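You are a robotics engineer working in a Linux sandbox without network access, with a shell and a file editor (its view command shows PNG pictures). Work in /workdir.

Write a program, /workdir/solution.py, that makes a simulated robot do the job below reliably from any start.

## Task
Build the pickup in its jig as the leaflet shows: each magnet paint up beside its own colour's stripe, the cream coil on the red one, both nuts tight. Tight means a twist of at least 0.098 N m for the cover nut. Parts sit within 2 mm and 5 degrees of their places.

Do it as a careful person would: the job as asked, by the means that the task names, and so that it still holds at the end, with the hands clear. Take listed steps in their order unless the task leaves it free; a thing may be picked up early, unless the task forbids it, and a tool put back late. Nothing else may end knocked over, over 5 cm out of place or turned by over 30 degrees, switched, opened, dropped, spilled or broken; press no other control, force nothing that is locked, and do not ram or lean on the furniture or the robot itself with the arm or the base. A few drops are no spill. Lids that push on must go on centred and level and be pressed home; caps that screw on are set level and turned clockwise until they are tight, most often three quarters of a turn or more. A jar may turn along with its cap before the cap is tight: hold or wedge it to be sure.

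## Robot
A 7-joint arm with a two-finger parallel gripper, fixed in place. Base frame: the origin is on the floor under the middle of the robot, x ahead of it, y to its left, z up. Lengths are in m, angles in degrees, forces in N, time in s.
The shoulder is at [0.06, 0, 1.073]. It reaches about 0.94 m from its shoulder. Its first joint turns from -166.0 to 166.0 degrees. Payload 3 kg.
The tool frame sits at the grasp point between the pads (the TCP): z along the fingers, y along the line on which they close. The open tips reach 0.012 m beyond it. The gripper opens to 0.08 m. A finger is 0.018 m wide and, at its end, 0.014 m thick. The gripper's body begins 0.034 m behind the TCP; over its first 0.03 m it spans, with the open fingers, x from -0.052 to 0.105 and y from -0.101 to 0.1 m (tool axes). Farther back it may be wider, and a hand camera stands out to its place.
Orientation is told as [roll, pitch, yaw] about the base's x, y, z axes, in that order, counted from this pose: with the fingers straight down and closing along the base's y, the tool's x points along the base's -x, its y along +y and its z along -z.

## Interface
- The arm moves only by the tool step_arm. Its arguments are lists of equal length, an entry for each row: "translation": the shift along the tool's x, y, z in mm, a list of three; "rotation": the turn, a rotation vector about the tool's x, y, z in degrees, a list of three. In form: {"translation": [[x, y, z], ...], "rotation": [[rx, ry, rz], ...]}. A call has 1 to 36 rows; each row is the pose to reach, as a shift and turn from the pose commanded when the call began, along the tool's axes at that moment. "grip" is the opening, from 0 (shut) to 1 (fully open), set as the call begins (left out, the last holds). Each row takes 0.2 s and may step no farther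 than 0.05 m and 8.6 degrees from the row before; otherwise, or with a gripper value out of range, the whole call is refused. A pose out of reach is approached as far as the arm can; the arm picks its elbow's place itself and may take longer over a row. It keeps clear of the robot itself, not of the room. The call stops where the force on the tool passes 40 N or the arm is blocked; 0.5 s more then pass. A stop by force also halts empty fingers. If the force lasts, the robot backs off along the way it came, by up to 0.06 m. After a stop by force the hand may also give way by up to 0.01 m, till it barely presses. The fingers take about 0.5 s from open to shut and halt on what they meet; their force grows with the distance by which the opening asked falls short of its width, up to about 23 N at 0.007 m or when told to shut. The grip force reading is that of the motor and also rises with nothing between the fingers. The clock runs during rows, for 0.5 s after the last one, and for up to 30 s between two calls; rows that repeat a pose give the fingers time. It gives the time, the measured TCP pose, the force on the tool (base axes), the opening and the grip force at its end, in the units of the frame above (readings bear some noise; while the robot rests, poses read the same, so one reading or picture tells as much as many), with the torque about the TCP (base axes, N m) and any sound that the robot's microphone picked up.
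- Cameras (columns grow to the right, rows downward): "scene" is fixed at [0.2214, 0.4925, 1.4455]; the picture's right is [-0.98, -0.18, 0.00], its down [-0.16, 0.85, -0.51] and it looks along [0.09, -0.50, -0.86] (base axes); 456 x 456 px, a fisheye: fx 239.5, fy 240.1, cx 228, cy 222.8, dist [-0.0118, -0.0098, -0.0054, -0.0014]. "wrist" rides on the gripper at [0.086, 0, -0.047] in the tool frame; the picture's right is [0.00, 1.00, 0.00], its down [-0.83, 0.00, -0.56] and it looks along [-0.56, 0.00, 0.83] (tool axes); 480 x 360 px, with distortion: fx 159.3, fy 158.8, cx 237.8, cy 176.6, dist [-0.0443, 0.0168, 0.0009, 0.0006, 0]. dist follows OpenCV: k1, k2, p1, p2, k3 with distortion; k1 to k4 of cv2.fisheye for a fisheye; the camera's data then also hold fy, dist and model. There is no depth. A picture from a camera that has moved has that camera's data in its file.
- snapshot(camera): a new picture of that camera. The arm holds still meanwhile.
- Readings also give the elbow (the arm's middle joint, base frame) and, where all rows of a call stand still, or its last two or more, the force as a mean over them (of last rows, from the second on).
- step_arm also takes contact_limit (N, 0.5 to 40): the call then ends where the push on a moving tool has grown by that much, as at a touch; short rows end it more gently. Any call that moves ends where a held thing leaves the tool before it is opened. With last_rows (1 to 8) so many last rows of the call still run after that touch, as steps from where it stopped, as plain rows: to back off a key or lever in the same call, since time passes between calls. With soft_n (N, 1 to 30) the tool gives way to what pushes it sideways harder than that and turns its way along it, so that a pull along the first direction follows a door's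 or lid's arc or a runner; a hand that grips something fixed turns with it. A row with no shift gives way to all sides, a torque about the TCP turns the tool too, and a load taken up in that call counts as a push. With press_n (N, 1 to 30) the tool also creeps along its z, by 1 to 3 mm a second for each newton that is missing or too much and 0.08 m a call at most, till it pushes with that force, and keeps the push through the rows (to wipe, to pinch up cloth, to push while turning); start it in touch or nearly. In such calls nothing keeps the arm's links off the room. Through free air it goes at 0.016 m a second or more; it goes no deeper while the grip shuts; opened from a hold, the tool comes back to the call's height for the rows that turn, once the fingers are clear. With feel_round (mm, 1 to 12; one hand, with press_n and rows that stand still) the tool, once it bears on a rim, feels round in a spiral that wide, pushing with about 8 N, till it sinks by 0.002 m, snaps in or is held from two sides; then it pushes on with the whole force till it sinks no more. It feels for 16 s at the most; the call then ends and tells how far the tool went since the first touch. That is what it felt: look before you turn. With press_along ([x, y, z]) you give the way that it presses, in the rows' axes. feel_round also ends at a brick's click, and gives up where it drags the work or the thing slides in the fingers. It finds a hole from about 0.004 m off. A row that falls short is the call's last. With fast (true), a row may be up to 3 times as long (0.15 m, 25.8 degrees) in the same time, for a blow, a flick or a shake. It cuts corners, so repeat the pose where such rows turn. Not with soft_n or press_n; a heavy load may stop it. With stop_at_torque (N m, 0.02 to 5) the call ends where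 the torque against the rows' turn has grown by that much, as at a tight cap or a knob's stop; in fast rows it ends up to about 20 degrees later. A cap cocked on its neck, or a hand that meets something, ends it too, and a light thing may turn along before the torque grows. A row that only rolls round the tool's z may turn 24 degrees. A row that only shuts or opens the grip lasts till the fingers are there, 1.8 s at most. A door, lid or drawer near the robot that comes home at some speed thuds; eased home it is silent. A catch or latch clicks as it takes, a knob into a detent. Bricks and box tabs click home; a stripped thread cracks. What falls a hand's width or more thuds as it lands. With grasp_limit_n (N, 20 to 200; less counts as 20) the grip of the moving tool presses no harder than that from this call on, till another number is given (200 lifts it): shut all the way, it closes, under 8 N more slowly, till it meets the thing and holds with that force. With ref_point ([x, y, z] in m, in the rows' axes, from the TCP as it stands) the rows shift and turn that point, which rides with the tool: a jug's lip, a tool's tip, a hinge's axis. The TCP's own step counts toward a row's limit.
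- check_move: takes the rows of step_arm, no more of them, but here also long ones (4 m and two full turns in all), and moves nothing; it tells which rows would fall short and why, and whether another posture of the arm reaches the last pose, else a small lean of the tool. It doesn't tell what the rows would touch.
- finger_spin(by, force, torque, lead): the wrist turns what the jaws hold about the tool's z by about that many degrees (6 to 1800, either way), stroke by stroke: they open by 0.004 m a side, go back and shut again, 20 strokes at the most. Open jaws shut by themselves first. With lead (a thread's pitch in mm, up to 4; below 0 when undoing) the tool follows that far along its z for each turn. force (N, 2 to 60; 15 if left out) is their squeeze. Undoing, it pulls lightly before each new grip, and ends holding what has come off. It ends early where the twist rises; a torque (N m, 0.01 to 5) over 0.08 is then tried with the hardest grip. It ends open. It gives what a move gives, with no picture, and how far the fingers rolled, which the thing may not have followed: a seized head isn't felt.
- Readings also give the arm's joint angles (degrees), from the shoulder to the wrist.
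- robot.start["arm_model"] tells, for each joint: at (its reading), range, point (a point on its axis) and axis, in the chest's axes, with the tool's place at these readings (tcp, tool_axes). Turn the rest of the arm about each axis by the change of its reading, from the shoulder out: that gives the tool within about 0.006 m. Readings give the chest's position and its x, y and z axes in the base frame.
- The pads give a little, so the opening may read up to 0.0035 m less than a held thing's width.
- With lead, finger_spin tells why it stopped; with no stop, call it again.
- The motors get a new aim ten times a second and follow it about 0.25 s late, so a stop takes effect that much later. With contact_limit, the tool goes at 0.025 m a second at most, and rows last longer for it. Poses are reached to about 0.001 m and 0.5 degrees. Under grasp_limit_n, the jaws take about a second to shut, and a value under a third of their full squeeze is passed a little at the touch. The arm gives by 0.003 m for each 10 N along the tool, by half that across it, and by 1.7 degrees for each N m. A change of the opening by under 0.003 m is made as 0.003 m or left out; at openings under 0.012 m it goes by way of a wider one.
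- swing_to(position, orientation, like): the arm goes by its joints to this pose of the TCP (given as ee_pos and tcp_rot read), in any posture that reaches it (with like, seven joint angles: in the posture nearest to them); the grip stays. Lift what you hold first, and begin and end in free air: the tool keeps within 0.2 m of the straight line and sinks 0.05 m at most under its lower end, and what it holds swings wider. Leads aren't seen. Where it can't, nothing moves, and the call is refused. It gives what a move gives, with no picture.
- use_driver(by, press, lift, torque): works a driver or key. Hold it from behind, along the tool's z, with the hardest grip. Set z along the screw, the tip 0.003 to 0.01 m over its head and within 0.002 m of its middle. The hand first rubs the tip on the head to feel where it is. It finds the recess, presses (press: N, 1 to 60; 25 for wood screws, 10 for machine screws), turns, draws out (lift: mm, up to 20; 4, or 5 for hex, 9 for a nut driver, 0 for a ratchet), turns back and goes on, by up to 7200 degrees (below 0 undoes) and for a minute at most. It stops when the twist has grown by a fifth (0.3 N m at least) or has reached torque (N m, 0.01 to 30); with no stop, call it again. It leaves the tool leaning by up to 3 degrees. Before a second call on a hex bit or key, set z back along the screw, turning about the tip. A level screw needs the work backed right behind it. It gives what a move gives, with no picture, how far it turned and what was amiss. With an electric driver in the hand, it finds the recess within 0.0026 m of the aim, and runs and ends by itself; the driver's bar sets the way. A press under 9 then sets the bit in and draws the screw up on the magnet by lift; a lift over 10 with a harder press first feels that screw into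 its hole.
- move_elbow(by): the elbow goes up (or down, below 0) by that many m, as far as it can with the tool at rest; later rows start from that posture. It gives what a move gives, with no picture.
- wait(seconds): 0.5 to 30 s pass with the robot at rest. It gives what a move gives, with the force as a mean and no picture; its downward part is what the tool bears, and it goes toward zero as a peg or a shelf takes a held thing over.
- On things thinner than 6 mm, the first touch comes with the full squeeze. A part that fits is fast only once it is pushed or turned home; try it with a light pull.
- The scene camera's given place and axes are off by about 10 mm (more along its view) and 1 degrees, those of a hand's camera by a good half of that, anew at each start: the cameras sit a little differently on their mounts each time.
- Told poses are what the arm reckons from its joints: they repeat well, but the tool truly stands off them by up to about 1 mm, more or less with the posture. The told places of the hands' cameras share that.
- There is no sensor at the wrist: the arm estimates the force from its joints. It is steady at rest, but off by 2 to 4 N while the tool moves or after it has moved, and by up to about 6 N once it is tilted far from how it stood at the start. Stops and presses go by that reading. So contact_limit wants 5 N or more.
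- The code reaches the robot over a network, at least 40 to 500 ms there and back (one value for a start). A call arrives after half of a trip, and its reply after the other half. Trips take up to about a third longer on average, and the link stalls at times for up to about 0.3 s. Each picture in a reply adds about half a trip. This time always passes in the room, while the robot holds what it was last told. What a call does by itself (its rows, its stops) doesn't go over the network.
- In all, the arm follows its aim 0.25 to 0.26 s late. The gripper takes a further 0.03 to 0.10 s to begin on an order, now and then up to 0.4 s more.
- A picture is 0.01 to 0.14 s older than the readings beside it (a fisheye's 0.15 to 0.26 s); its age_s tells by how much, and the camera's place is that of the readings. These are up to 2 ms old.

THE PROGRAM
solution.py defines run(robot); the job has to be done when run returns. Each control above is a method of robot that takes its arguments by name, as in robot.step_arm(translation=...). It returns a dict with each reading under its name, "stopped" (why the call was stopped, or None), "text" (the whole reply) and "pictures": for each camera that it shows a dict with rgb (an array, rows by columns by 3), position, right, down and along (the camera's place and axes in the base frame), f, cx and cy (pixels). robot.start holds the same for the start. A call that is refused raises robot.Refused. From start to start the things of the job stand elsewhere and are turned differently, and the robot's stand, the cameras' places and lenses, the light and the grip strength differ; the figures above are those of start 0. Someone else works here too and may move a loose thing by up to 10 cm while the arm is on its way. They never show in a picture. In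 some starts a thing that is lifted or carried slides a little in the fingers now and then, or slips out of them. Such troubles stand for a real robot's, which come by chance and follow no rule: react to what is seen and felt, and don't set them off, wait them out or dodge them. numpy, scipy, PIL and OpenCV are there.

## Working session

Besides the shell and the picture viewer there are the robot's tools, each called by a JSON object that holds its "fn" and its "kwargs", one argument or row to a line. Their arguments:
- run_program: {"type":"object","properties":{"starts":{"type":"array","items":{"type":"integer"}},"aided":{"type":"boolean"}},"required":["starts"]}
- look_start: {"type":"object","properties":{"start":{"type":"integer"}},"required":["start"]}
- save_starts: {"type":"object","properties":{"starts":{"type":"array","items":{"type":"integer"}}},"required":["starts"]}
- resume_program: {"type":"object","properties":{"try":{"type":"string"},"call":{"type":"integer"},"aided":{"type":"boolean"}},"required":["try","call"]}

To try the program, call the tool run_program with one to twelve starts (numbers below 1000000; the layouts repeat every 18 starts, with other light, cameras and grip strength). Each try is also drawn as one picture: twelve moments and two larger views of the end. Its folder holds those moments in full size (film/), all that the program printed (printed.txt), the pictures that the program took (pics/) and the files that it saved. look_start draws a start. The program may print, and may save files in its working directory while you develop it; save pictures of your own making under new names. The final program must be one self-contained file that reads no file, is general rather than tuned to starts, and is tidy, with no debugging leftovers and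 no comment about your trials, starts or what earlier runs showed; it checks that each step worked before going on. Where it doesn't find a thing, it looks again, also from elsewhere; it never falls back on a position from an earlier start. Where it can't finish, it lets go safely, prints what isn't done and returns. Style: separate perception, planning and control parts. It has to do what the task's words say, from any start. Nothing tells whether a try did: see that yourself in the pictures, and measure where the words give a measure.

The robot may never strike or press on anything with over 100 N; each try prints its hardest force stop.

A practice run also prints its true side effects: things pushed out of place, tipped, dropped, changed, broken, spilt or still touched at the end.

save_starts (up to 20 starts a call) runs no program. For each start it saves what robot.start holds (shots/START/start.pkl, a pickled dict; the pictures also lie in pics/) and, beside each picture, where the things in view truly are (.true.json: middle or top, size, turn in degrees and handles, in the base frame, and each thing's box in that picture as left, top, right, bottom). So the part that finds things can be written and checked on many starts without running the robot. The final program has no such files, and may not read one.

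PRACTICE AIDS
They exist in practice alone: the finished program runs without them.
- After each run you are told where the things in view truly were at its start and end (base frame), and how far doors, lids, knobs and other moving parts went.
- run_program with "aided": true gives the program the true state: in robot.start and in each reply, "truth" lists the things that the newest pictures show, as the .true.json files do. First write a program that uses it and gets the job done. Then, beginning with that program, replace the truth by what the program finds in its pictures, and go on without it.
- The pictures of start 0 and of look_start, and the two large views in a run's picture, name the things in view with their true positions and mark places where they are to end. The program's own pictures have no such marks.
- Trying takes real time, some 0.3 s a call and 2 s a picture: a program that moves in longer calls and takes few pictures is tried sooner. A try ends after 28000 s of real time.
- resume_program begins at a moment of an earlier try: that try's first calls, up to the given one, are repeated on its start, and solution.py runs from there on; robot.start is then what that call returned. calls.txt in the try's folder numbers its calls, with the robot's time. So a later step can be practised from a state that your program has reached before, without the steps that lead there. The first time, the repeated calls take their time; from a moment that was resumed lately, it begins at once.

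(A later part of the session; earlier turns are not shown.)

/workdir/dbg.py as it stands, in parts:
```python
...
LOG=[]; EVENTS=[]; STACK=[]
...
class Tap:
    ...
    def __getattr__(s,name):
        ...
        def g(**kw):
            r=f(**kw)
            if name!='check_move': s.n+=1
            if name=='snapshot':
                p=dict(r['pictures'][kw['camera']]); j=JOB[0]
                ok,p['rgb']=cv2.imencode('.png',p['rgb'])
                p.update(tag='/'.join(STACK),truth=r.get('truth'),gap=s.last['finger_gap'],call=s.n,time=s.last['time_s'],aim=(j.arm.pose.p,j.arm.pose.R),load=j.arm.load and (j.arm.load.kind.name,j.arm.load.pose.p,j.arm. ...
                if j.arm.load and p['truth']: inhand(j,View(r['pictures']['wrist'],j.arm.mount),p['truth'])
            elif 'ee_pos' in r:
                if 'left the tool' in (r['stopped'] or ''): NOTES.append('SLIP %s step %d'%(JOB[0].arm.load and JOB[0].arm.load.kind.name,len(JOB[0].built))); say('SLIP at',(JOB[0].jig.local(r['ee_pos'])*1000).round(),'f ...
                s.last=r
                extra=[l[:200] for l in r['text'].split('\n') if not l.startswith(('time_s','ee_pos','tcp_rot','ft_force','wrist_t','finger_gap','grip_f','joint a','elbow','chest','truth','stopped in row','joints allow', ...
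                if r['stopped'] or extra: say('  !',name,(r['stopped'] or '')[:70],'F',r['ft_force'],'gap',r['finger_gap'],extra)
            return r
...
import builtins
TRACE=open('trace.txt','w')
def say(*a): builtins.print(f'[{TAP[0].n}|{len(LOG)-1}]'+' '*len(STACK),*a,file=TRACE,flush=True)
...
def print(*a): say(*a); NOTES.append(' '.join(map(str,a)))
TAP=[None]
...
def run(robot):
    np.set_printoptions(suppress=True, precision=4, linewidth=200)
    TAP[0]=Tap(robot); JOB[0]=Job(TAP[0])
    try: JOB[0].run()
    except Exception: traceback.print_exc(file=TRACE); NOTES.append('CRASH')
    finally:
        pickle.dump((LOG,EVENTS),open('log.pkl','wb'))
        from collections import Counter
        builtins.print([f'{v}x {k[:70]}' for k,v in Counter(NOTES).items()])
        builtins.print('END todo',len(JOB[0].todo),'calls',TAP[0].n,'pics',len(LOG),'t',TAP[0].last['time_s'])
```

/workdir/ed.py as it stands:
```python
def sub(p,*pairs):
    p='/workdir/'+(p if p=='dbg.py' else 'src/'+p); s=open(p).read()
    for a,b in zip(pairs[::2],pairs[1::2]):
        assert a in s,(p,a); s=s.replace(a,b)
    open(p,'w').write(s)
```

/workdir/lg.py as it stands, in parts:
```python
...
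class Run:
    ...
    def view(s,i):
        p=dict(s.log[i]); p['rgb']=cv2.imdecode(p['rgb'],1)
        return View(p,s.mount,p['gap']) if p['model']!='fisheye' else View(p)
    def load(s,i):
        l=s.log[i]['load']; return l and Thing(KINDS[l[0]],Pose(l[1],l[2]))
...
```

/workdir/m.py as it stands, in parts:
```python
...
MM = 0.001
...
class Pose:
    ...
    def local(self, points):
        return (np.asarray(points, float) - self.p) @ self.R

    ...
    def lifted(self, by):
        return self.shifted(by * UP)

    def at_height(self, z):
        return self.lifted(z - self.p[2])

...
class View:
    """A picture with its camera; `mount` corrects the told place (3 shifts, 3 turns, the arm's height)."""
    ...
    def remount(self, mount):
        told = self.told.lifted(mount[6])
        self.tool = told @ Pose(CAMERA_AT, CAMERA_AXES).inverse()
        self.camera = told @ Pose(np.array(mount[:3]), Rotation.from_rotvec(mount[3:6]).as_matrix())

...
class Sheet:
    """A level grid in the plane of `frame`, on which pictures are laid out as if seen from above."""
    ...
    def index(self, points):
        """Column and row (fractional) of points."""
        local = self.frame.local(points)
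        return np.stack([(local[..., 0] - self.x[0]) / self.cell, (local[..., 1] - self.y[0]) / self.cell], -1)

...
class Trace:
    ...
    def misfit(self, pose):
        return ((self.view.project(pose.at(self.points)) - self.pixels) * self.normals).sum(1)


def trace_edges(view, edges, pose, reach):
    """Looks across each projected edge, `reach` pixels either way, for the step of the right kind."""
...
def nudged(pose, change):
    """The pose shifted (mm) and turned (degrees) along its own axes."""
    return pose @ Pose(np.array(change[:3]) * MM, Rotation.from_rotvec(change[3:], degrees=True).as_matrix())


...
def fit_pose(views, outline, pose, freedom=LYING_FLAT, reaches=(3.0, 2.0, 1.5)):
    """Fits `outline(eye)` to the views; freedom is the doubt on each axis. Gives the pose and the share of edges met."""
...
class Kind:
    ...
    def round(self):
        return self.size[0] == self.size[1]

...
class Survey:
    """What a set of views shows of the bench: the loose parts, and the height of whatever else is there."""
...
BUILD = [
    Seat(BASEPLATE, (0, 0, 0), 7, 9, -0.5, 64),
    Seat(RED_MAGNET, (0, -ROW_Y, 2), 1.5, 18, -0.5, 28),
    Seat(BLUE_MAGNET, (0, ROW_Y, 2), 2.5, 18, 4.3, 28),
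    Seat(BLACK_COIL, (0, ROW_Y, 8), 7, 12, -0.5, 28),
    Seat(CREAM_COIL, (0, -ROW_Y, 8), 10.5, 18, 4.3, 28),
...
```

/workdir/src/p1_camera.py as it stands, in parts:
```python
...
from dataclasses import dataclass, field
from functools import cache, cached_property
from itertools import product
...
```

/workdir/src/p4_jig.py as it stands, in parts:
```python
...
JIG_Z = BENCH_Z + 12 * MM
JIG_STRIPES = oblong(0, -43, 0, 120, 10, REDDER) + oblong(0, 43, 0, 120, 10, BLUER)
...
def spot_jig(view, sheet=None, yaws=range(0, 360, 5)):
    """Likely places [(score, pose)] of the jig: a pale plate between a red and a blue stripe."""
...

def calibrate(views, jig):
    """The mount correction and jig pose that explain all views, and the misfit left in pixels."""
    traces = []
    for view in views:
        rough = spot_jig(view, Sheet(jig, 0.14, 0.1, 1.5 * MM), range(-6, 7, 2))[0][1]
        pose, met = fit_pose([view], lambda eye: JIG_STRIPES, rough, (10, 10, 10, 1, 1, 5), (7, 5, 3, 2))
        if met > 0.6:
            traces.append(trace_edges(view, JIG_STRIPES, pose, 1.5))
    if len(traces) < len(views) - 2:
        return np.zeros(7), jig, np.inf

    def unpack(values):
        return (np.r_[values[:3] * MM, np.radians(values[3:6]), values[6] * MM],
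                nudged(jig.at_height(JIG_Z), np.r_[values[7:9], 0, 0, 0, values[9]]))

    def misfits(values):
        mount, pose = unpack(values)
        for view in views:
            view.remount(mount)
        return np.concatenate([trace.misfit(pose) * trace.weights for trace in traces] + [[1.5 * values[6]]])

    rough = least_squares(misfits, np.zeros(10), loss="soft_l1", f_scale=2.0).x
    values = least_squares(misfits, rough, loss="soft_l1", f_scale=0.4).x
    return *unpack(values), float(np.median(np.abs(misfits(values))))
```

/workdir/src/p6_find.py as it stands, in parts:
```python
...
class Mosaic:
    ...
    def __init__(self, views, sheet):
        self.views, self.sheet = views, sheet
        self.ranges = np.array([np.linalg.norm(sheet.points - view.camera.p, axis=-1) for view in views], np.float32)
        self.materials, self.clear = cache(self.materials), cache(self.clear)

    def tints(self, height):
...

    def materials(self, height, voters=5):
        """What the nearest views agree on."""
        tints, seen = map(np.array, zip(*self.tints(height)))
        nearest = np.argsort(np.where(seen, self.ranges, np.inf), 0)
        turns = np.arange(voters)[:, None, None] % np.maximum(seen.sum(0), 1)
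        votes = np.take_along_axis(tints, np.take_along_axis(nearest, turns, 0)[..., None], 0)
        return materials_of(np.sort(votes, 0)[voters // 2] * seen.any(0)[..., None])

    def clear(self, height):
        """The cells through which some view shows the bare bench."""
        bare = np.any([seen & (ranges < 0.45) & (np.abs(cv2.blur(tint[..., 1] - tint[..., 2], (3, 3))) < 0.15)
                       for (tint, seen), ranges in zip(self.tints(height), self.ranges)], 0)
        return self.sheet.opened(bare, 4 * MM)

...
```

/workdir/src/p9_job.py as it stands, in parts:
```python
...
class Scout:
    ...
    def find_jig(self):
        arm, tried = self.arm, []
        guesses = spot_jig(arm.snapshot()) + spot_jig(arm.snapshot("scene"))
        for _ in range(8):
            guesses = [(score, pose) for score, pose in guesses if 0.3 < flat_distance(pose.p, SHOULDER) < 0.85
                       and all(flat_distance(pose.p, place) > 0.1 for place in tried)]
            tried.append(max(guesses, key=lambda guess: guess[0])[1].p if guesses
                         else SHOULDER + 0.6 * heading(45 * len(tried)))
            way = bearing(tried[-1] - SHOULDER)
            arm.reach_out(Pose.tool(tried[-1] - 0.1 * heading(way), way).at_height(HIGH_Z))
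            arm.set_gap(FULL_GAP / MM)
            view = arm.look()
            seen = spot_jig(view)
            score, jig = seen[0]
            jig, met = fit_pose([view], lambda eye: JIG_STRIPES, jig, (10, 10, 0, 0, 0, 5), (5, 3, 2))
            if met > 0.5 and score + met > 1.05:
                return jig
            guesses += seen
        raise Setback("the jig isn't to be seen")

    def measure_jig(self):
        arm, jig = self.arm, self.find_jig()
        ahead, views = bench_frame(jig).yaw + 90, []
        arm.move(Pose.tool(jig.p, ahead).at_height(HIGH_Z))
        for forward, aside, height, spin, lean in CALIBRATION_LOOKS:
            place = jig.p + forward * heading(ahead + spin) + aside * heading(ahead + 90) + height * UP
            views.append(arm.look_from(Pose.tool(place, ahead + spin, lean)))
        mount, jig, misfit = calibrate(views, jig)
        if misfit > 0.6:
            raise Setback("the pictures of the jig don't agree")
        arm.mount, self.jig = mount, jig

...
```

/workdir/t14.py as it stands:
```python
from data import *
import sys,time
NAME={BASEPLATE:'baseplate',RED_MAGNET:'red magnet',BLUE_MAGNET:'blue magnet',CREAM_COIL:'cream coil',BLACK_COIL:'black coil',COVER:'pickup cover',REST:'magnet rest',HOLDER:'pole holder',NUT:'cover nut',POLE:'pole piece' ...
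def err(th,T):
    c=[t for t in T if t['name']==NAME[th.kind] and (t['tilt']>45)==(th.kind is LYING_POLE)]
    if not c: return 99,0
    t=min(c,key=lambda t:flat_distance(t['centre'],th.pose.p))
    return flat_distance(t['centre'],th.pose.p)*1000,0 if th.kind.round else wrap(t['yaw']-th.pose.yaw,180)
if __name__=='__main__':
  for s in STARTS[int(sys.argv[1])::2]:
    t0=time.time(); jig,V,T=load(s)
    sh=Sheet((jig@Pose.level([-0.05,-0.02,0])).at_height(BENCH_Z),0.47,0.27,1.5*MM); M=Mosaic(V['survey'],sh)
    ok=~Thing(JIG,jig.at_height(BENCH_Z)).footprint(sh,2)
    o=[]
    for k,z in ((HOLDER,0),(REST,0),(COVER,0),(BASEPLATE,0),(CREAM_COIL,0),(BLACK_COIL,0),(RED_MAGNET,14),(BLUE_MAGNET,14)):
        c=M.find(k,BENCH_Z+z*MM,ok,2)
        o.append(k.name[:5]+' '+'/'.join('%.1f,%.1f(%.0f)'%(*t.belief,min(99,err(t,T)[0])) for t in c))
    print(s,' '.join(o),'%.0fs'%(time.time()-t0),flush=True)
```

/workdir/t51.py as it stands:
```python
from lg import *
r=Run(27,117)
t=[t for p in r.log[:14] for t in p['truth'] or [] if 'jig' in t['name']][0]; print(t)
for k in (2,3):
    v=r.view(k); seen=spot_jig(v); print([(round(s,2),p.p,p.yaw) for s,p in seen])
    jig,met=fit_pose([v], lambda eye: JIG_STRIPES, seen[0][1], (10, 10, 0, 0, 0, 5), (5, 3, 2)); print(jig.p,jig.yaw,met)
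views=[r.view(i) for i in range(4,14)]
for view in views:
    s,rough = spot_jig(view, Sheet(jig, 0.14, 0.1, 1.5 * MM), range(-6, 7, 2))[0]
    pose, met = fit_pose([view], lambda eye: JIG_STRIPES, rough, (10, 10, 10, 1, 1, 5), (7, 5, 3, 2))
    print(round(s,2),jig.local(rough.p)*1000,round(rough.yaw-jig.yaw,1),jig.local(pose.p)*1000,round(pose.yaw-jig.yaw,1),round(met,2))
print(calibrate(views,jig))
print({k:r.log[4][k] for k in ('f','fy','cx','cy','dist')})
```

```bash
cd /workdir && sed -i '3d' t51.py && python t51.py
```

```text
[(0.52, array([0.398, 0.574, 0.752]), -45.0), (0.49, array([0.278, 0.714, 0.752]), 135.0), (0.27, array([0.27 , 0.402, 0.752]), -20.0)]
[0.394 0.572 0.752] -43.320230306928295 0.484375
[(0.53, array([0.391, 0.578, 0.752]), -45.0), (0.47, array([0.275, 0.722, 0.752]), 135.0), (0.31, array([0.111, 0.566, 0.752]), -75.00000000000003)]
[0.388 0.578 0.752] -45.46683178992325 0.5260416666666666
0.54 [6.  1.5 0. ] -2.0 [  6.884   6.544 -12.847] 0.2 0.92
0.52 [-0.   1.5  0. ] -4.0 [  6.716   1.429 -13.314] 0.1 0.99
0.53 [-0.   1.5  0. ] -6.0 [ 0.669  3.187 -4.455] -2.7 0.6
0.5 [7.5 6.  0. ] 0.0 [ 6.183 10.695 -9.409] 0.1 0.97
0.56 [-9.  -1.5  0. ] -6.0 [-1.044 -1.538 -2.133] -2.9 0.34
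0.59 [ 0.  -1.5  0. ] -6.0 [  7.211   0.191 -11.134] -0.3 0.87
0.61 [0. 6. 0.] -4.0 [-0.126  4.418 -3.296] 0.1 0.73
0.54 [-10.5   9.    0. ] -6.0 [-6.458  9.876  2.698] -2.3 0.43
0.58 [-0.   1.5  0. ] 4.0 [  7.741   5.812 -13.017] -0.1 0.89
0.6 [12.   1.5  0. ] -2.0 [  6.12    7.365 -13.876] 0.2 0.9
(array([0., 0., 0., 0., 0., 0., 0.]), Pose(p=array([0.388, 0.578, 0.752]), R=array([[ 0.701,  0.713,  0.   ],
       [-0.713,  0.701,  0.   ],
       [ 0.   ,  0.   ,  1.   ]])), inf)
{'f': 159.3, 'fy': 158.8, 'cx': 237.8, 'cy': 176.6, 'dist': array([-0.044,  0.017,  0.001,  0.001,  0.   ])}
```

```bash
cd /workdir && cat > e1.py <<'E'
from ed import sub
s=open('src/p4_jig.py').read()
i=s.index('def calibrate')
s=s[:i]+'''def stripes_in(view, pose, freedom):
    """The jig's pose at which the view shows its stripes, near the given one, and the share of their edges met."""
    return fit_pose([view], lambda eye: JIG_STRIPES, pose, freedom, (7, 5, 3, 2))


def calibrate(views, jig):
    """The mount correction and jig pose that explain the views best, and how many of these bear them out."""
    def unpack(values):
        return (np.r_[values[:3] * MM, np.radians(values[3:6]), values[6] * MM],
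                nudged(jig.at_height(JIG_Z), np.r_[values[7:9], 0, 0, 0, values[9]]))

    def misfits(values, traces):
        mount, pose = unpack(values)
        for view in views:
            view.remount(mount)
        return np.concatenate([trace.misfit(pose) * trace.weights for trace in traces] + [[1.5 * values[6]]])

    values = np.zeros(10)
    for spread in (12 * MM, 0, 0):
        traces, pose = [], unpack(values)[1]
        misfits(values, traces)
        for view in views:
            starts = [spot_jig(view, Sheet(pose.lifted(by), 0.14, 0.1, 1.5 * MM), range(-4, 5, 2))[0][1]
                      for by in (-spread, 0, spread)] if spread else [pose]
            seen, met = max((stripes_in(view, start, (10, 10, 10, 1, 1, 5)) for start in starts), key=lambda fit: fit[1])
            if met > 0.6:
                traces.append(trace_edges(view, JIG_STRIPES, seen, 1.5))
        for tolerance in (2.0, 0.4):
            values = least_squares(misfits, values, args=(traces,), loss="soft_l1", f_scale=tolerance).x
    misfits(values, traces)
    mount, pose = unpack(values)
    return mount, pose, sum(np.median(np.abs(trace.misfit(pose))) < 0.7 for trace in traces)

'''
open('src/p4_jig.py','w').write(s)
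sub('p9_job.py','''            seen = spot_jig(view)
            score, jig = seen[0]
            jig, met = fit_pose([view], lambda eye: JIG_STRIPES, jig, (10, 10, 0, 0, 0, 5), (5, 3, 2))
            if met > 0.5 and score + met > 1.05:
                return jig
''','''            seen = spot_jig(view)
            score, jig, met = max(((score, *stripes_in(view, pose, (10, 10, 10, 0, 0, 5))) for score, pose in seen),
                                  key=lambda fit: fit[0] + fit[2])
            if met > 0.5 and score + met > 1.05:
                return jig.at_height(JIG_Z)
''','''        mount, jig, misfit = calibrate(views, jig)
        if misfit > 0.6:''','''        mount, jig, agreeing = calibrate(views, jig)
        if agreeing < len(views) - 3:''')
E
python e1.py; sh mk.sh; cat > t52.py <<'E'
from lg import *
import glob
rng=np.random.default_rng(int(sys.argv[1]))
for d in sorted(glob.glob('runs/02[57]_start*'))[int(sys.argv[1])::2]:
  try: r=Run(d)
  except Exception as e: continue
  idx=[i for i,p in enumerate(r.log[:20]) if p['tag'].endswith('measure_jig') and p['model']!='fisheye']
  idx=idx[:13] if '117' in d else idx
  for trial in range(2):
    extra=np.r_[rng.normal(size=3)*(5,5,9)*MM,np.radians(rng.normal(size=3)*0.7),0]*trial
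    def view(i):
        p=dict(r.log[i]); p['rgb']=cv2.imdecode(p['rgb'],1)
        v=View(p,extra,p['gap']); p['position']=v.camera.p; p['right'],p['down'],p['along']=v.camera.R.T
        return View(p,np.zeros(7),p['gap'])
    v=view(idx[-11]); t0=time.time()
    fits=[(score, *stripes_in(v, pose, (10, 10, 10, 0, 0, 5))) for score, pose in spot_jig(v)]
    score,jig,met=max(fits,key=lambda f:f[0]+f[2])
    mount,J,n=calibrate([view(i) for i in idx[-10:]],jig.at_height(JIG_Z))
    print(d[5:],[(round(f[0],2),round(f[2],2)) for f in fits],n,(mount[:3]*1000).round(1),np.degrees(mount[3:6]).round(1),r.jig and (r.jig.local(J.p)*1000).round(2),round(time.time()-t0,1),flush=True)
E
python t52.py 0 > o0.txt & python t52.py 1 > o1.txt; wait; cat o0.txt o1.txt
```

```text
025_start2 [(0.62, 0.87), (0.56, 0.39), (0.29, 0.29)] 10 [-2.3 -9.9  5.9] [-0.1  0.3 -0.3] [0.05 0.38 0.  ] 5.2
025_start2 [(0.57, 0.85), (0.57, 0.45), (0.28, 0.31)] 10 [ -8.7 -14.8  12.1] [ 0.8  0.7 -0.3] [0.05 0.38 0.  ] 5.2
025_start4 [(0.62, 0.72), (0.4, 0.44), (0.29, 0.38)] 10 [1.2 7.2 2.1] [-0.9  0.2 -0.1] [-0.15  0.21  0.  ] 4.9
025_start4 [(0.56, 0.72), (0.4, 0.27), (0.28, 0.26)] 10 [-0.9  2.   3.2] [-1.9  0.6 -0.4] [-0.15  0.21  0.  ] 4.5
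025_start6 [(0.85, 0.85), (0.5, 0.58), (0.31, 0.28)] 10 [ 2.1 -3.4  6.2] [ 0.1  0.  -0. ] [-0.11 -0.03  0.  ] 4.3
025_start6 [(0.85, 0.86), (0.51, 0.59), (0.31, 0.24)] 10 [ 7.1 -2.3  7.6] [-0.3 -0.1 -0.3] [-0.11 -0.03  0.  ] 3.8
027_start108 [(0.83, 0.88), (0.36, 0.47), (0.31, 0.4)] 10 [-2.  -2.2 -1. ] [-0.2 -0.2 -0.1] [-0. -0.  0.] 3.8
027_start108 [(0.84, 0.89), (0.37, 0.3), (0.34, 0.39)] 10 [-8.8 -5.9 -3.6] [ 0.  -1.3 -1.5] [-0. -0.  0.] 4.0
027_start110 [(0.76, 0.88), (0.51, 0.45), (0.3, 0.33)] 10 [-3.  -4.5 -2.5] [-0.1  0.3 -0. ] [-0.  0.  0.] 4.6
027_start110 [(0.7, 0.83), (0.45, 0.48), (0.28, 0.49)] 10 [ 3.4 -6.5 -6.4] [-0.6  1.1  0.4] [-0.  0.  0.] 4.5
027_start113 [(0.86, 0.88), (0.42, 0.4), (0.31, 0.37)] 10 [ 5.1 -4.5 -2.4] [-0.2  0.1 -0.2] [0. 0. 0.] 3.9
027_start113 [(0.86, 0.86), (0.43, 0.44), (0.31, 0.39)] 10 [ -2.9 -10.9  -8.4] [ 1.3  0.  -0.7] [-0.  0.  0.] 4.0
027_start116 [(0.71, 0.8), (0.51, 0.34), (0.33, 0.36)] 10 [-2.6 -0.  -2.2] [-0.1  0.4  0.3] [-0. -0.  0.] 4.1
027_start116 [(0.82, 0.81), (0.5, 0.35), (0.33, 0.35)] 10 [ -2.7 -10.1  -4. ] [0.4 0.7 1. ] [-0. -0.  0.] 4.2Traceback (most recent call last):
  File "/workdir/t52.py", line 15, in <module>
    v=view(idx[-11]); t0=time.time()
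           ~~~^^^^^
IndexError: list index out of range
```

```bash
cd /workdir && sed -i "s/  for trial in range(2):/  if len(idx)<11: continue\n  for trial in range(2):/" t52.py && python t52.py 1; cat > t53.py <<'E'
from lg import *
import resource
r=Run(27,108)
e=[e for e in r.ev if e[0]=='survey'][0]
views=[r.view(i) for i in range(e[1]-21,e[1])]
print(resource.getrusage(0).ru_maxrss/1e3, len(r.log), sum(len(p['rgb']) for p in r.log)/1e6)
t0=time.time()
S=Survey(views,r.jig,[],[s.kind for s in BUILD])
print(time.time()-t0,resource.getrusage(0).ru_maxrss/1e3)
print([(t.kind.name[:5],*map(int,(r.jig.local(t.pose.p)*1000).round()),round(t.belief,2)) for t in S.loose])
E
python t53.py
```

```text
025_start5 [(0.82, 0.91), (0.43, 0.51), (0.29, 0.35)] 10 [ 1.  -1.8  2.7] [-0.6  0.4 -0.4] [ 0. -0.  0.] 4.3
025_start5 [(0.87, 0.92), (0.43, 0.44), (0.29, 0.38)] 10 [ 3.7 -4.7 -0.6] [-0.8  0.4 -0.8] [ 0. -0.  0.] 4.0
025_start9 [(0.53, 0.69), (0.48, 0.49), (0.27, 0.28)] 10 [ 1.4  2.  -5.4] [-0.8  0.1  0.4] [ 0.12 -0.03  0.  ] 4.4
025_start9 [(0.53, 0.71), (0.48, 0.52), (0.28, 0.31)] 10 [ 5.4  3.2 -5.4] [-0.6 -0.8 -0.3] [ 0.12 -0.03  0.  ] 4.1
027_start109 [(0.67, 0.59), (0.34, 0.45), (0.32, 0.34)] 10 [0.4 1.5 1.8] [-0.4 -0.7 -0.4] [-0.  0.  0.] 4.3
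027_start109 [(0.63, 0.53), (0.35, 0.36), (0.34, 0.41)] 10 [-10.1   7.3   4.9] [-1.9 -1.2 -0.9] [ 0. -0.  0.] 4.3
027_start114 [(0.64, 0.72), (0.45, 0.35), (0.32, 0.29)] 10 [ -4.1  -2.5 -11.3] [ 0.2 -0.1  0.1] [-0.15  0.06  0.  ] 4.0
027_start114 [(0.62, 0.72), (0.39, 0.38), (0.32, 0.27)] 10 [ -3.8   2.2 -10.4] [ 0.1 -0.1  0.5] [-0.15  0.06  0.  ] 3.8
027_start117 [(0.53, 0.68), (0.47, 0.5), (0.31, 0.17)] 10 [  5.    1.4 -13.2] [-0.2  0.4 -0.2] None 4.0
027_start117 [(0.47, 0.7), (0.45, 0.49), (0.3, 0.18)] 10 [  0.2   6.8 -21.4] [-0.2  1.3  0. ] None 4.1
314.576 556 149.591364
13.557528257369995 579.744
[('cover', 175, 36, -12, 2.07), ('basep', -29, -127, -12, 1.82), ('cream', 156, -173, -12, 1.96), ('black', 210, -109, -12, 1.88), ('red m', -204, 6, 2, 1.89), ('blue ', -206, 60, 2, 1.84), ('magne', -205, 33, -12, 1.0), ('nut', 289, 161, -12, 2.04), ('nut', 238, 159, -12, 2.01), ('pole ', -246, -183, -12, 2.49), ('pole ', -180, -203, -12, 2.46), ('pole ', -107, -192, -12, 2.4), ('pole ', -173, -173, -12, 2.35), ('pole ', 80, -156, -12, 2.35), ('pole ', -338, -132, -12, 2.29), ('pole ', -305, -153, -12, 2.28), ('pole ', -111, 116, -12, 2.15), ('pole ', -270, 156, -12, 1.96), ('pole ', 56, 3, 0, 1.75)]
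```

```bash
cd /workdir && grep -H "SLIP" runs/*/trace.txt runs/*/printed.txt | cut -c1-200 | head -30; grep -l "left the tool" runs/*/*.txt | head -40; cat t40.py t41.py t22.py
```

```text
runs/025_start2/trace.txt:[501|194]   SLIP at [-285.  -21.   26.] from [-284.  -21.   14.] dt 1.9 rows 5
runs/027_start108/trace.txt:[417|169]      SLIP at [ -15. -121.   14.] from [ -15. -121.   15.] dt 4.3 rows 27
runs/027_start108/trace.txt:[635|260]    SLIP at [ -33. -121.   56.] from [  25. -121.  105.] dt 7.3 rows 36
runs/027_start108/trace.txt:[1344|555]     SLIP at [   2. -105.   14.] from [   2. -106.    1.] dt 1.8 rows 5
runs/027_start111/trace.txt:[79|37]   SLIP at [140. -38.  40.] from [10. 19. 37.] dt 3.4 rows 16
runs/025_start2/printed.txt:['1x Setback: the red magnet stops 12 mm short of its seat', '1x SLIP pole piece step 11', '1x Setback: stopped in row 5: the held thing left the tool; the commanded', '4x 
runs/027_start108/printed.txt:['1x DROP baseplate', '3x Setback: dropped', '1x DROP red magnet', '1x DROP blue magnet', '3x SLIP blue magnet step 2', '3x Setback: the blue magnet has slipped from the 
runs/017_start0/printed.txt
runs/020_start0/printed.txt
runs/020_start7/printed.txt
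runs/025_start2/printed.txt
runs/025_start2/trace.txt
runs/027_start108/trace.txt
runs/027_start111/trace.txt
from lg import *
def show(S,f,place,half=0.06,path='/workdir/v/a.png',n=4):
    ims=[]
    for w in S.witnesses[-n:]:
        c=place
        im=crop(w.view,c,half=40,zoom=4)
        im2=crop(w.view,c,half=40,zoom=4,marks=[(f.skin,(255,0,255))] if f else [])
        q=np.round(w.foot+(S.sheet.index(c)-w.foot)/w.nearness(c[2])).astype(int)
        e=cv2.getRectSubPix(w.evidence,(90,90),tuple(map(float,q)))
        e=cv2.resize(((e+1)*127).astype(np.uint8),(320,320))[::-1]
        ims.append(np.vstack([im,im2,np.dstack([e]*3)]))
    sheet(ims,len(ims),path)
if __name__=='__main__':
    r=Run(25,6)
    idx=[i for i,p in enumerate(r.log) if p['tag']=='check/look_over_work']
    groups=[idx[k:k+4] for k in range(0,len(idx),4)]
    for k in map(int,sys.argv[1:]):
        S=survey_of(r,groups[k][0]); seat=BUILD[k]
        built=[Thing(s.kind,r.jig@Pose.level(np.array(s.at)*MM)) for s in BUILD[:k]]
        S.things=[t for t in S.things if t not in S.built]+built; S.built=built
        t0=time.time()
        X=Search(S,Sheet(r.jig.at_height(BENCH_Z),0.2,0.2,MM),[],[r.view(i) for i in groups[k]],[r.view(i) for i in groups[k-1]])
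        t1=time.time()
        f=X.find(seat.kind,[r.jig@Pose.level(np.array(s.at)*MM) for s in BUILD[k:] if s.kind is seat.kind] if k%2 else [])
        print(k,seat.kind.name,seat.at,f and ((r.jig.local(f.middle.p)*1000).round(1),round(f.middle.tilt),round(wrap(f.yaw-r.jig.yaw,180)),f.lie,f.paint_down),'%.1f %.1f'%(t1-t0,time.time()-t1))
        show(X,f,r.jig.at(np.array(seat.at)*MM+[0,0,.01]))
from lg import *
r=Run(26,4); S=survey_of(r,348); P=Planner(S); nut=[t for t in S.of_kind(NUT) if r.jig.local(t.pose.p)[0]>0.3][0]
g=P.any_grasp(nut); t0=time.time(); v=P.viewpoint(nut,(nut.pose@g).yaw); print(r.jig.local(v.p),v.yaw-r.jig.yaw,v.tilt,time.time()-t0)
a=P.above(nut.pose@g,OPEN_HAND,0.02); print(r.jig.local(a.p),(a@Pose(CAMERA_AT,CAMERA_AXES)).local(nut.pose.p), len(P.route(v,a,OPEN_HAND)))
S=survey_of(r,112); P=Planner(S); c=S.of_kind(BLACK_COIL)[0]; v=P.viewpoint(c,(c.pose@P.any_grasp(c)).yaw)
s=Pose(*r.log[112]['aim']); print(wrist_turn(s),wrist_turn(v),reach_left(s),reach_left(v))
from t14 import *
import m
KINDS={k.name:k for k in vars(m).values() if isinstance(k,Kind)}
def survey(s):
    mount,jp,jy=pickle.load(open('cal.pkl','rb'))[s]; jig=Pose.level(jp,jy)
    S=Survey.__new__(Survey); S.sheet=Sheet(bench_frame(jig),0.51,0.30,1.5*MM)
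    S.ground,th,S.front=pickle.load(open(f'v/S{s}.pkl','rb')); S.built=[]
    S.things=[Thing(KINDS[n],Pose(p,R),b) for n,p,R,b in th if b>1.2 or n in('jig','magnet rest')]
    return jig,S
def desc(g):
    e=Rotation.from_matrix(FINGERS_DOWN@turn('z',-g.yaw)@g.R).as_euler('xyz',degrees=True)
    return f"{(g.at([0,0,TIP])*1000).round(0)} yaw{g.yaw:.0f} roll{e[0]:.0f} pitch{e[1]:.0f}"
if __name__=='__main__':
  for s in list(map(int,sys.argv[1:])) or STARTS:
    jig,S=survey(s); P=Planner(S); t0=time.time(); print('---',s)
    for t in S.loose:
        if t.kind is REST: continue
        seat=next(x for x in BUILD if x.kind is (POLE if t.kind is LYING_POLE else t.kind))
        place=jig@Pose.level(np.array(seat.at)*MM)
        g=P.fitting_grasp(t,seat,place)
        if g: 
            if not P.viewpoint(t,(t.pose@g).yaw): print('no view',t.kind.name)
            continue
        g=P.any_grasp(t); b=None if g else P.blocker(t)
        print(t.kind.name,(jig.local(t.pose.p)*1000).round(),'r=%.3f'%flat_distance(t.pose.p,SHOULDER),desc(g) if g else ('NONE',b and b.kind.name),'scoop' if t.kind is LYING_POLE and P.scoop(t) else '', '' if P.viewpoint(t,90) else 'NOVIEW')
        if not g and t.kind in MAGNETS:
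            g=P.any_grasp(S.of_kind(REST)[0]); print('    rest',g and desc(g))
    print('   %.1fs'%(time.time()-t0))
```

```bash
cd /workdir && cat > e2.py <<'E'
from ed import sub
sub('p6_find.py','''        self.materials, self.clear = cache(self.materials), cache(self.clear)
''','','''    def materials(self, height, voters=5):''','''    @lru_cache(12)
    def materials(self, height, voters=5):''','''    def clear(self, height):''','''    @lru_cache(16)
    def clear(self, height):''')
sub('p1_camera.py','from functools import cache, cached_property','from functools import cache, cached_property, lru_cache')
sub('dbg.py',"ok,p['rgb']=cv2.imencode('.png',p['rgb'])","ok,png=cv2.imencode('.png',p['rgb']); p['rgb']=(PICS.tell(),len(png)); PICS.write(png.tobytes())",
"TRACE=open('trace.txt','w')","TRACE=open('trace.txt','w'); PICS=open('pics.bin','wb')",
"        pickle.dump((LOG,EVENTS)","        PICS.close(); pickle.dump((LOG,EVENTS)",
"'t',TAP[0].last['time_s'])","'t',TAP[0].last['time_s'],'MB',__import__('resource').getrusage(0).ru_maxrss//1000,'cpu',round(time.process_time()))")
s=open('lg.py').read()
s=s.replace("p=dict(s.log[i]); p['rgb']=cv2.imdecode(p['rgb'],1)","""p=dict(s.log[i])
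        if isinstance(p['rgb'],tuple): p['rgb']=np.fromfile(s.dir+'/pics.bin',np.uint8,p['rgb'][1],offset=p['rgb'][0])
        p['rgb']=cv2.imdecode(p['rgb'],1)""")
open('lg.py','w').write(s)
E
python e2.py; sh bld.sh; python t53.py | head -2; df -h /workdir | tail -1; du -sh runs
```

```text
314.384 556 149.591364
12.942477226257324 580.888
/dev/vda        252G  5.5G   76G   7% /
4.0G	runs
```

{"fn": "run_program", "kwargs": {
  "starts": [1015,1018,1019,1020,1021,1022],
  "aided": true
}}

```text
start 1015: the program ran to its end; ended at 899 s after 555 calls; force stops 2, the hardest at 40 N; side effects: none; picture: runs/028_start1015/film.png
truly, at the start (base frame, m): baseplate middle [0.231, 0.439, 0.758], turned 56.0 degrees; red magnet middle [0.207, 0.725, 0.757], turned -68.0 degrees; cream coil middle [0.503, 0.233, 0.747], turned 100.0 degrees; blue magnet middle [0.257, 0.746, 0.757], turned -68.0 degrees; black coil middle [0.333, 0.378, 0.747], turned -21.0 degrees; pole piece middle [0.422, 0.557, 0.75], turned 36.0 degrees; pole piece middle [0.376, 0.53, 0.762], turned 8.0 degrees; pole piece middle [0.387, 0.431, 0.75], turned 113.0 degrees; pickup cover middle [0.524, 0.421, 0.748], turned -64.0 degrees; cover nut middle [0.494, 0.571, 0.745], turned -60.0 degrees; cover nut middle [0.662, 0.508, 0.745], turned -88.0 degrees; cage nut middle [0.663, 0.181, 0.905], turned -45.0 degrees; rectifier valve middle [0.69, 0.154, 0.843], turned -45.0 degrees; burnt valve middle [0.587, 0.28, 0.786], turned -45.0 degrees; valve cage middle [0.73, 0.114, 0.864], turned -45.0 degrees; power valve middle [0.728, 0.116, 0.846], turned -45.0 degrees
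truly, at the end (base frame, m): baseplate middle [0.353, 0.543, 0.77], turned 135.0 degrees; red magnet middle [0.344, 0.534, 0.757], turned -45.0 degrees; cream coil middle [0.503, 0.233, 0.747], turned 100.0 degrees; black coil middle [0.361, 0.552, 0.767], turned -44.0 degrees; pole piece middle [0.239, 0.352, 0.75], turned -28.0 degrees; pole piece middle [0.387, 0.431, 0.75], turned 113.0 degrees; pickup cover middle [0.524, 0.421, 0.748], turned -64.0 degrees; cover nut middle [0.494, 0.571, 0.745], turned -60.0 degrees; cover nut middle [0.662, 0.508, 0.745], turned -88.0 degrees; cage nut middle [0.663, 0.181, 0.905], turned -45.0 degrees; rectifier valve middle [0.69, 0.154, 0.843], turned -45.0 degrees; burnt valve middle [0.587, 0.28, 0.786], turned -45.0 degrees; valve cage middle [0.73, 0.114, 0.864], turned -45.0 degrees; power valve middle [0.728, 0.116, 0.846], turned -45.0 degrees; valve holder middle [0.587, 0.28, 0.75], turned -41.0 degrees; shield can middle [0.768, 0.076, 0.842], turned -45.0 degrees
['6x Setback: the fingers met something over the cream coil', '1x Not done: cream coil, pole piece, pole piece, pole piece, pole piece, ']
END todo 14 calls 555 pics 221 t 898.7 MB 667 cpu 104

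start 1018: the program ran to its end; ended at 397 s after 233 calls; force stops 0; side effects: none; picture: runs/028_start1018/film.png
truly, at the start (base frame, m): baseplate middle [0.424, 0.319, 0.758], turned -12.0 degrees; red magnet middle [0.665, 0.491, 0.757], turned -74.0 degrees; cream coil middle [0.426, 0.212, 0.747], turned 145.0 degrees; blue magnet middle [0.717, 0.506, 0.757], turned -74.0 degrees; black coil middle [0.555, 0.051, 0.747], turned -95.0 degrees; pole piece middle [0.634, 0.276, 0.762], turned -16.0 degrees; pole piece middle [0.395, 0.446, 0.75], turned -67.0 degrees; pole piece middle [0.737, 0.251, 0.75], turned -131.0 degrees; pole piece middle [0.663, 0.261, 0.75], turned -49.0 degrees; pole piece middle [0.447, 0.459, 0.745], turned -85.0 degrees; pole piece middle [0.521, 0.278, 0.75], turned 17.0 degrees; pole piece middle [0.514, 0.391, 0.75], turned 134.0 degrees; pole piece middle [0.521, 0.313, 0.75], turned 52.0 degrees; pickup cover middle [0.642, 0.116, 0.748], turned 91.0 degrees; cover nut middle [0.715, 0.107, 0.745], turned -22.0 degrees; cover nut middle [0.752, -0.002, 0.745], turned -115.0 degrees
truly, at the end (base frame, m): baseplate middle [0.583, 0.285, 0.77], turned -90.0 degrees; red magnet middle [0.571, 0.285, 0.757], turned -90.0 degrees; cream coil middle [0.426, 0.212, 0.747], turned 145.0 degrees; blue magnet middle [0.596, 0.285, 0.757], turned -90.0 degrees; black coil middle [0.553, 0.09, 0.747], turned -90.0 degrees; pole piece middle [0.634, 0.276, 0.762], turned -16.0 degrees; pole piece middle [0.395, 0.446, 0.75], turned -67.0 degrees; pole piece middle [0.663, 0.261, 0.75], turned -49.0 degrees; pole piece middle [0.447, 0.459, 0.745], turned -85.0 degrees; pole piece middle [0.521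, 0.278, 0.75], turned 17.0 degrees; pole piece middle [0.514, 0.391, 0.75], turned 134.0 degrees; pole piece middle [0.521, 0.313, 0.75], turned 52.0 degrees; pickup cover middle [0.642, 0.116, 0.748], turned 91.0 degrees; cover nut middle [0.715, 0.107, 0.745], turned -22.0 degrees; cover nut middle [0.752, -0.002, 0.745], turned -115.0 degrees; burnt valve middle [0.563, -0.067, 0.786], turned -90.0 degrees
['1x Setback: the fingers met something over the black coil', '5x Setback: the arm fell short of its aim', '1x Not done: black coil, cream coil, pole piece, pole piece, pole piece, ']
END todo 15 calls 233 pics 85 t 396.4 MB 436 cpu 37

start 1019: the program ran to its end; ended at 1873 s after 1013 calls; force stops 0; side effects: none; picture: runs/028_start1019/film.png
truly, at the start (base frame, m): baseplate middle [0.396, 0.343, 0.758], turned -55.0 degrees; red magnet middle [0.371, 0.642, 0.757], turned -44.0 degrees; cream coil middle [0.487, 0.256, 0.747], turned 54.0 degrees; blue magnet middle [0.409, 0.682, 0.757], turned -44.0 degrees; black coil middle [0.624, 0.211, 0.747], turned -50.0 degrees; pole piece middle [0.185, 0.676, 0.75], turned 53.0 degrees; pole piece middle [0.292, 0.746, 0.75], turned 144.0 degrees; pole piece middle [0.308, 0.773, 0.75], turned 85.0 degrees; pole piece middle [0.165, 0.53, 0.75], turned 44.0 degrees; pole piece middle [0.41, 0.775, 0.75], turned -126.0 degrees; pole piece middle [0.338, 0.584, 0.75], turned 86.0 degrees; pole piece middle [0.341, 0.446, 0.75], turned -123.0 degrees; pickup cover middle [0.631, 0.332, 0.748], turned -50.0 degrees; pole holder middle [0.289, 0.557, 0.748], turned -45.0 degrees
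truly, at the end (base frame, m): pickup cover middle [0.494, 0.473, 0.769], turned -45.0 degrees; cover nut middle [0.537, 0.429, 0.783], turned -48.0 degrees; cover nut middle [0.45, 0.515, 0.783], turned 137.0 degrees; pickup leaflet middle [0.756, 0.639, 0.873], turned -37.0 degrees; magnet rest middle [0.39, 0.662, 0.747], turned -44.0 degrees; pole holder middle [0.289, 0.557, 0.748], turned -45.0 degrees; burnt valve middle [0.728, 0.209, 0.786], turned -45.0 degrees; valve holder middle [0.728, 0.209, 0.75], turned -41.0 degrees
['1x SLIP red magnet step 1', '1x Setback: the red magnet has slipped from the fingers', '1x SLIP pole piece step 5', '1x Setback: the pole piece has slipped from the fingers', '1x The pickup is built.']
END todo 0 calls 1013 pics 365 t 1872.5 MB 667 cpu 99

start 1020: the program ran to its end; ended at 1960 s after 1225 calls; force stops 0; side effects: none; picture: runs/028_start1020/film.png
truly, at the start (base frame, m): baseplate middle [0.249, 0.449, 0.758], turned -17.0 degrees; red magnet middle [0.185, 0.738, 0.757], turned -42.0 degrees; cream coil middle [0.365, 0.269, 0.747], turned -52.0 degrees; blue magnet middle [0.22, 0.779, 0.757], turned -42.0 degrees; black coil middle [0.411, 0.425, 0.747], turned -34.0 degrees; pole piece middle [0.172, 0.531, 0.75], turned -134.0 degrees; pole piece middle [0.291, 0.634, 0.762], turned 132.0 degrees; pole piece middle [0.066, 0.579, 0.75], turned -60.0 degrees; pole piece middle [-0.019, 0.727, 0.75], turned 35.0 degrees; pole piece middle [0.266, 0.824, 0.75], turned 78.0 degrees; pole piece middle [0.357, 0.658, 0.75], turned 65.0 degrees; pole piece middle [0.133, 0.482, 0.75], turned -72.0 degrees; pole piece middle [0.119, 0.805, 0.75], turned -171.0 degrees; pole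 piece middle [0.017, 0.605, 0.75], turned 160.0 degrees; pickup cover middle [0.577, 0.455, 0.748], turned 110.0 degrees; cover nut middle [0.453, 0.594, 0.745], turned 11.0 degrees
truly, at the end (base frame, m): baseplate middle [0.317, 0.578, 0.77], turned -45.0 degrees; red magnet middle [0.309, 0.569, 0.757], turned -45.0 degrees; cream coil middle [0.47, 0.457, 0.751], turned -135.0 degrees; black coil middle [0.326, 0.588, 0.767], turned -45.0 degrees; pole piece middle [0.172, 0.531, 0.75], turned -134.0 degrees; pole piece middle [0.066, 0.579, 0.75], turned -60.0 degrees; pole piece middle [-0.019, 0.727, 0.75], turned 35.0 degrees; pole piece middle [0.29, 0.317, 0.75], turned -155.0 degrees; pole piece middle [0.357, 0.658, 0.75], turned 65.0 degrees; pole piece middle [0.133, 0.482, 0.75], turned -72.0 degrees; pole piece middle [0.119, 0.805, 0.75], turned -171.0 degrees; pole piece middle [0.017, 0.605, 0.75], turned 160.0 degrees; pickup cover middle [0.577, 0.455, 0.748], turned 110.0 degrees; cover nut middle [0.453, 0.594, 0.745], turned 11.0 degrees; cover nut middle [0.601, 0.557, 0.745], turned 82.0 degrees; burnt valve middle [0.552, 0.315, 0.786], turned -45.0 degrees
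['1x SLIP cream coil step 4', '1x Setback: the cream coil has slipped from the fingers', '1x Setback: the arm fell short of its aim', '2x Setback: no cream coil is to be seen', "2x Setback: the cream coil isn't where it was seen", '1x Not done: cream coil, pole piece, pole piece, pole piece, pole piece, ']
END todo 14 calls 1225 pics 495 t 1959.9 MB 672 cpu 340

start 1021: the program ran to its end; ended at 1570 s after 777 calls; force stops 0; side effects: none; picture: runs/028_start1021/film.png
truly, at the start (base frame, m): baseplate middle [0.407, 0.139, 0.758], turned -35.0 degrees; red magnet middle [0.39, 0.483, 0.757], turned -59.0 degrees; cream coil middle [0.531, 0.069, 0.747], turned -99.0 degrees; blue magnet middle [0.436, 0.511, 0.757], turned -59.0 degrees; black coil middle [0.569, 0.154, 0.747], turned -59.0 degrees; pole piece middle [0.574, 0.321, 0.762], turned -92.0 degrees; pole piece middle [0.311, 0.565, 0.75], turned -86.0 degrees; pole piece middle [0.272, 0.525, 0.75], turned -170.0 degrees; pole piece middle [0.5, 0.448, 0.75], turned -122.0 degrees; pole piece middle [0.591, 0.399, 0.75], turned -142.0 degrees; pole piece middle [0.433, 0.21, 0.75], turned -147.0 degrees; pole piece middle [0.385, 0.661, 0.75], turned 143.0 degrees; pole piece middle [0.29, 0.625, 0.75], turned -143.0 degrees; pole piece middle [0.347, 0.228, 0.75], turned -25.0 degrees; pickup cover middle [0.66, 0.224, 0.748], turned -44.0 degrees; cover nut middle [0.653, 0.331, 0.745], turned -136.0 degrees
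truly, at the end (base frame, m): baseplate middle [0.494, 0.33, 0.77], turned -45.0 degrees; pickup cover middle [0.494, 0.33, 0.769], turned -45.0 degrees; cover nut middle [0.451, 0.373, 0.783], turned -80.0 degrees; cover nut middle [0.537, 0.287, 0.783], turned -122.0 degrees; pickup leaflet middle [0.766, 0.432, 0.873], turned -47.0 degrees; magnet rest middle [0.413, 0.497, 0.747], turned -59.0 degrees; pole holder middle [0.289, 0.416, 0.748], turned -45.0 degrees; burnt valve middle [0.728, 0.068, 0.786], turned -45.0 degrees; valve holder middle [0.728, 0.068, 0.75], turned -41.0 degrees
['1x Setback: the arm fell short of its aim', '1x The pickup is built.']
END todo 0 calls 777 pics 272 t 1569.9 MB 554 cpu 59

start 1022: the program ran to its end; ended at 1998 s after 881 calls; force stops 1, the hardest at 40 N; side effects: none; picture: runs/028_start1022/film.png
truly, at the start (base frame, m): baseplate middle [0.502, 0.455, 0.758], turned -94.0 degrees; red magnet middle [0.723, 0.522, 0.757], turned -117.0 degrees; cream coil middle [0.53, 0.148, 0.747], turned -150.0 degrees; blue magnet middle [0.771, 0.497, 0.757], turned -117.0 degrees; black coil middle [0.615, 0.135, 0.747], turned -76.0 degrees; pole piece middle [0.552, 0.235, 0.75], turned 94.0 degrees; pole piece middle [0.556, 0.203, 0.75], turned -68.0 degrees; pole piece middle [0.647, 0.542, 0.75], turned 50.0 degrees; pole piece middle [0.528, 0.265, 0.75], turned -98.0 degrees; pole piece middle [0.597, 0.363, 0.75], turned -17.0 degrees; pole piece middle [0.68, 0.278, 0.762], turned 20.0 degrees; pickup cover middle [0.708, 0.07, 0.748], turned -97.0 degrees; cover nut middle [0.797, 0.234, 0.745], turned 65.0 degrees; cover nut middle [0.796, 0.011, 0.745], turned -176.0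 degrees; cage nut middle [0.647, -0.191, 0.905], turned -90.0 degrees; rectifier valve middle [0.647, -0.229, 0.843], turned -90.0 degrees
truly, at the end (base frame, m): pickup cover middle [0.683, 0.285, 0.769], turned 91.0 degrees; cover nut middle [0.683, 0.346, 0.783], turned 149.0 degrees; cover nut middle [0.683, 0.224, 0.783], turned 164.0 degrees; pickup leaflet middle [0.95, 0.277, 0.873], turned -89.0 degrees; magnet rest middle [0.747, 0.51, 0.747], turned -117.0 degrees; pole holder middle [0.598, 0.49, 0.748], turned -90.0 degrees; burnt valve middle [0.663, -0.067, 0.786], turned -90.0 degrees; valve holder middle [0.663, -0.067, 0.75], turned -86.0 degrees
['1x Setback: the arm fell short of its aim', '1x The pickup is built.']
END todo 0 calls 881 pics 311 t 1997.3 MB 570 cpu 69
```

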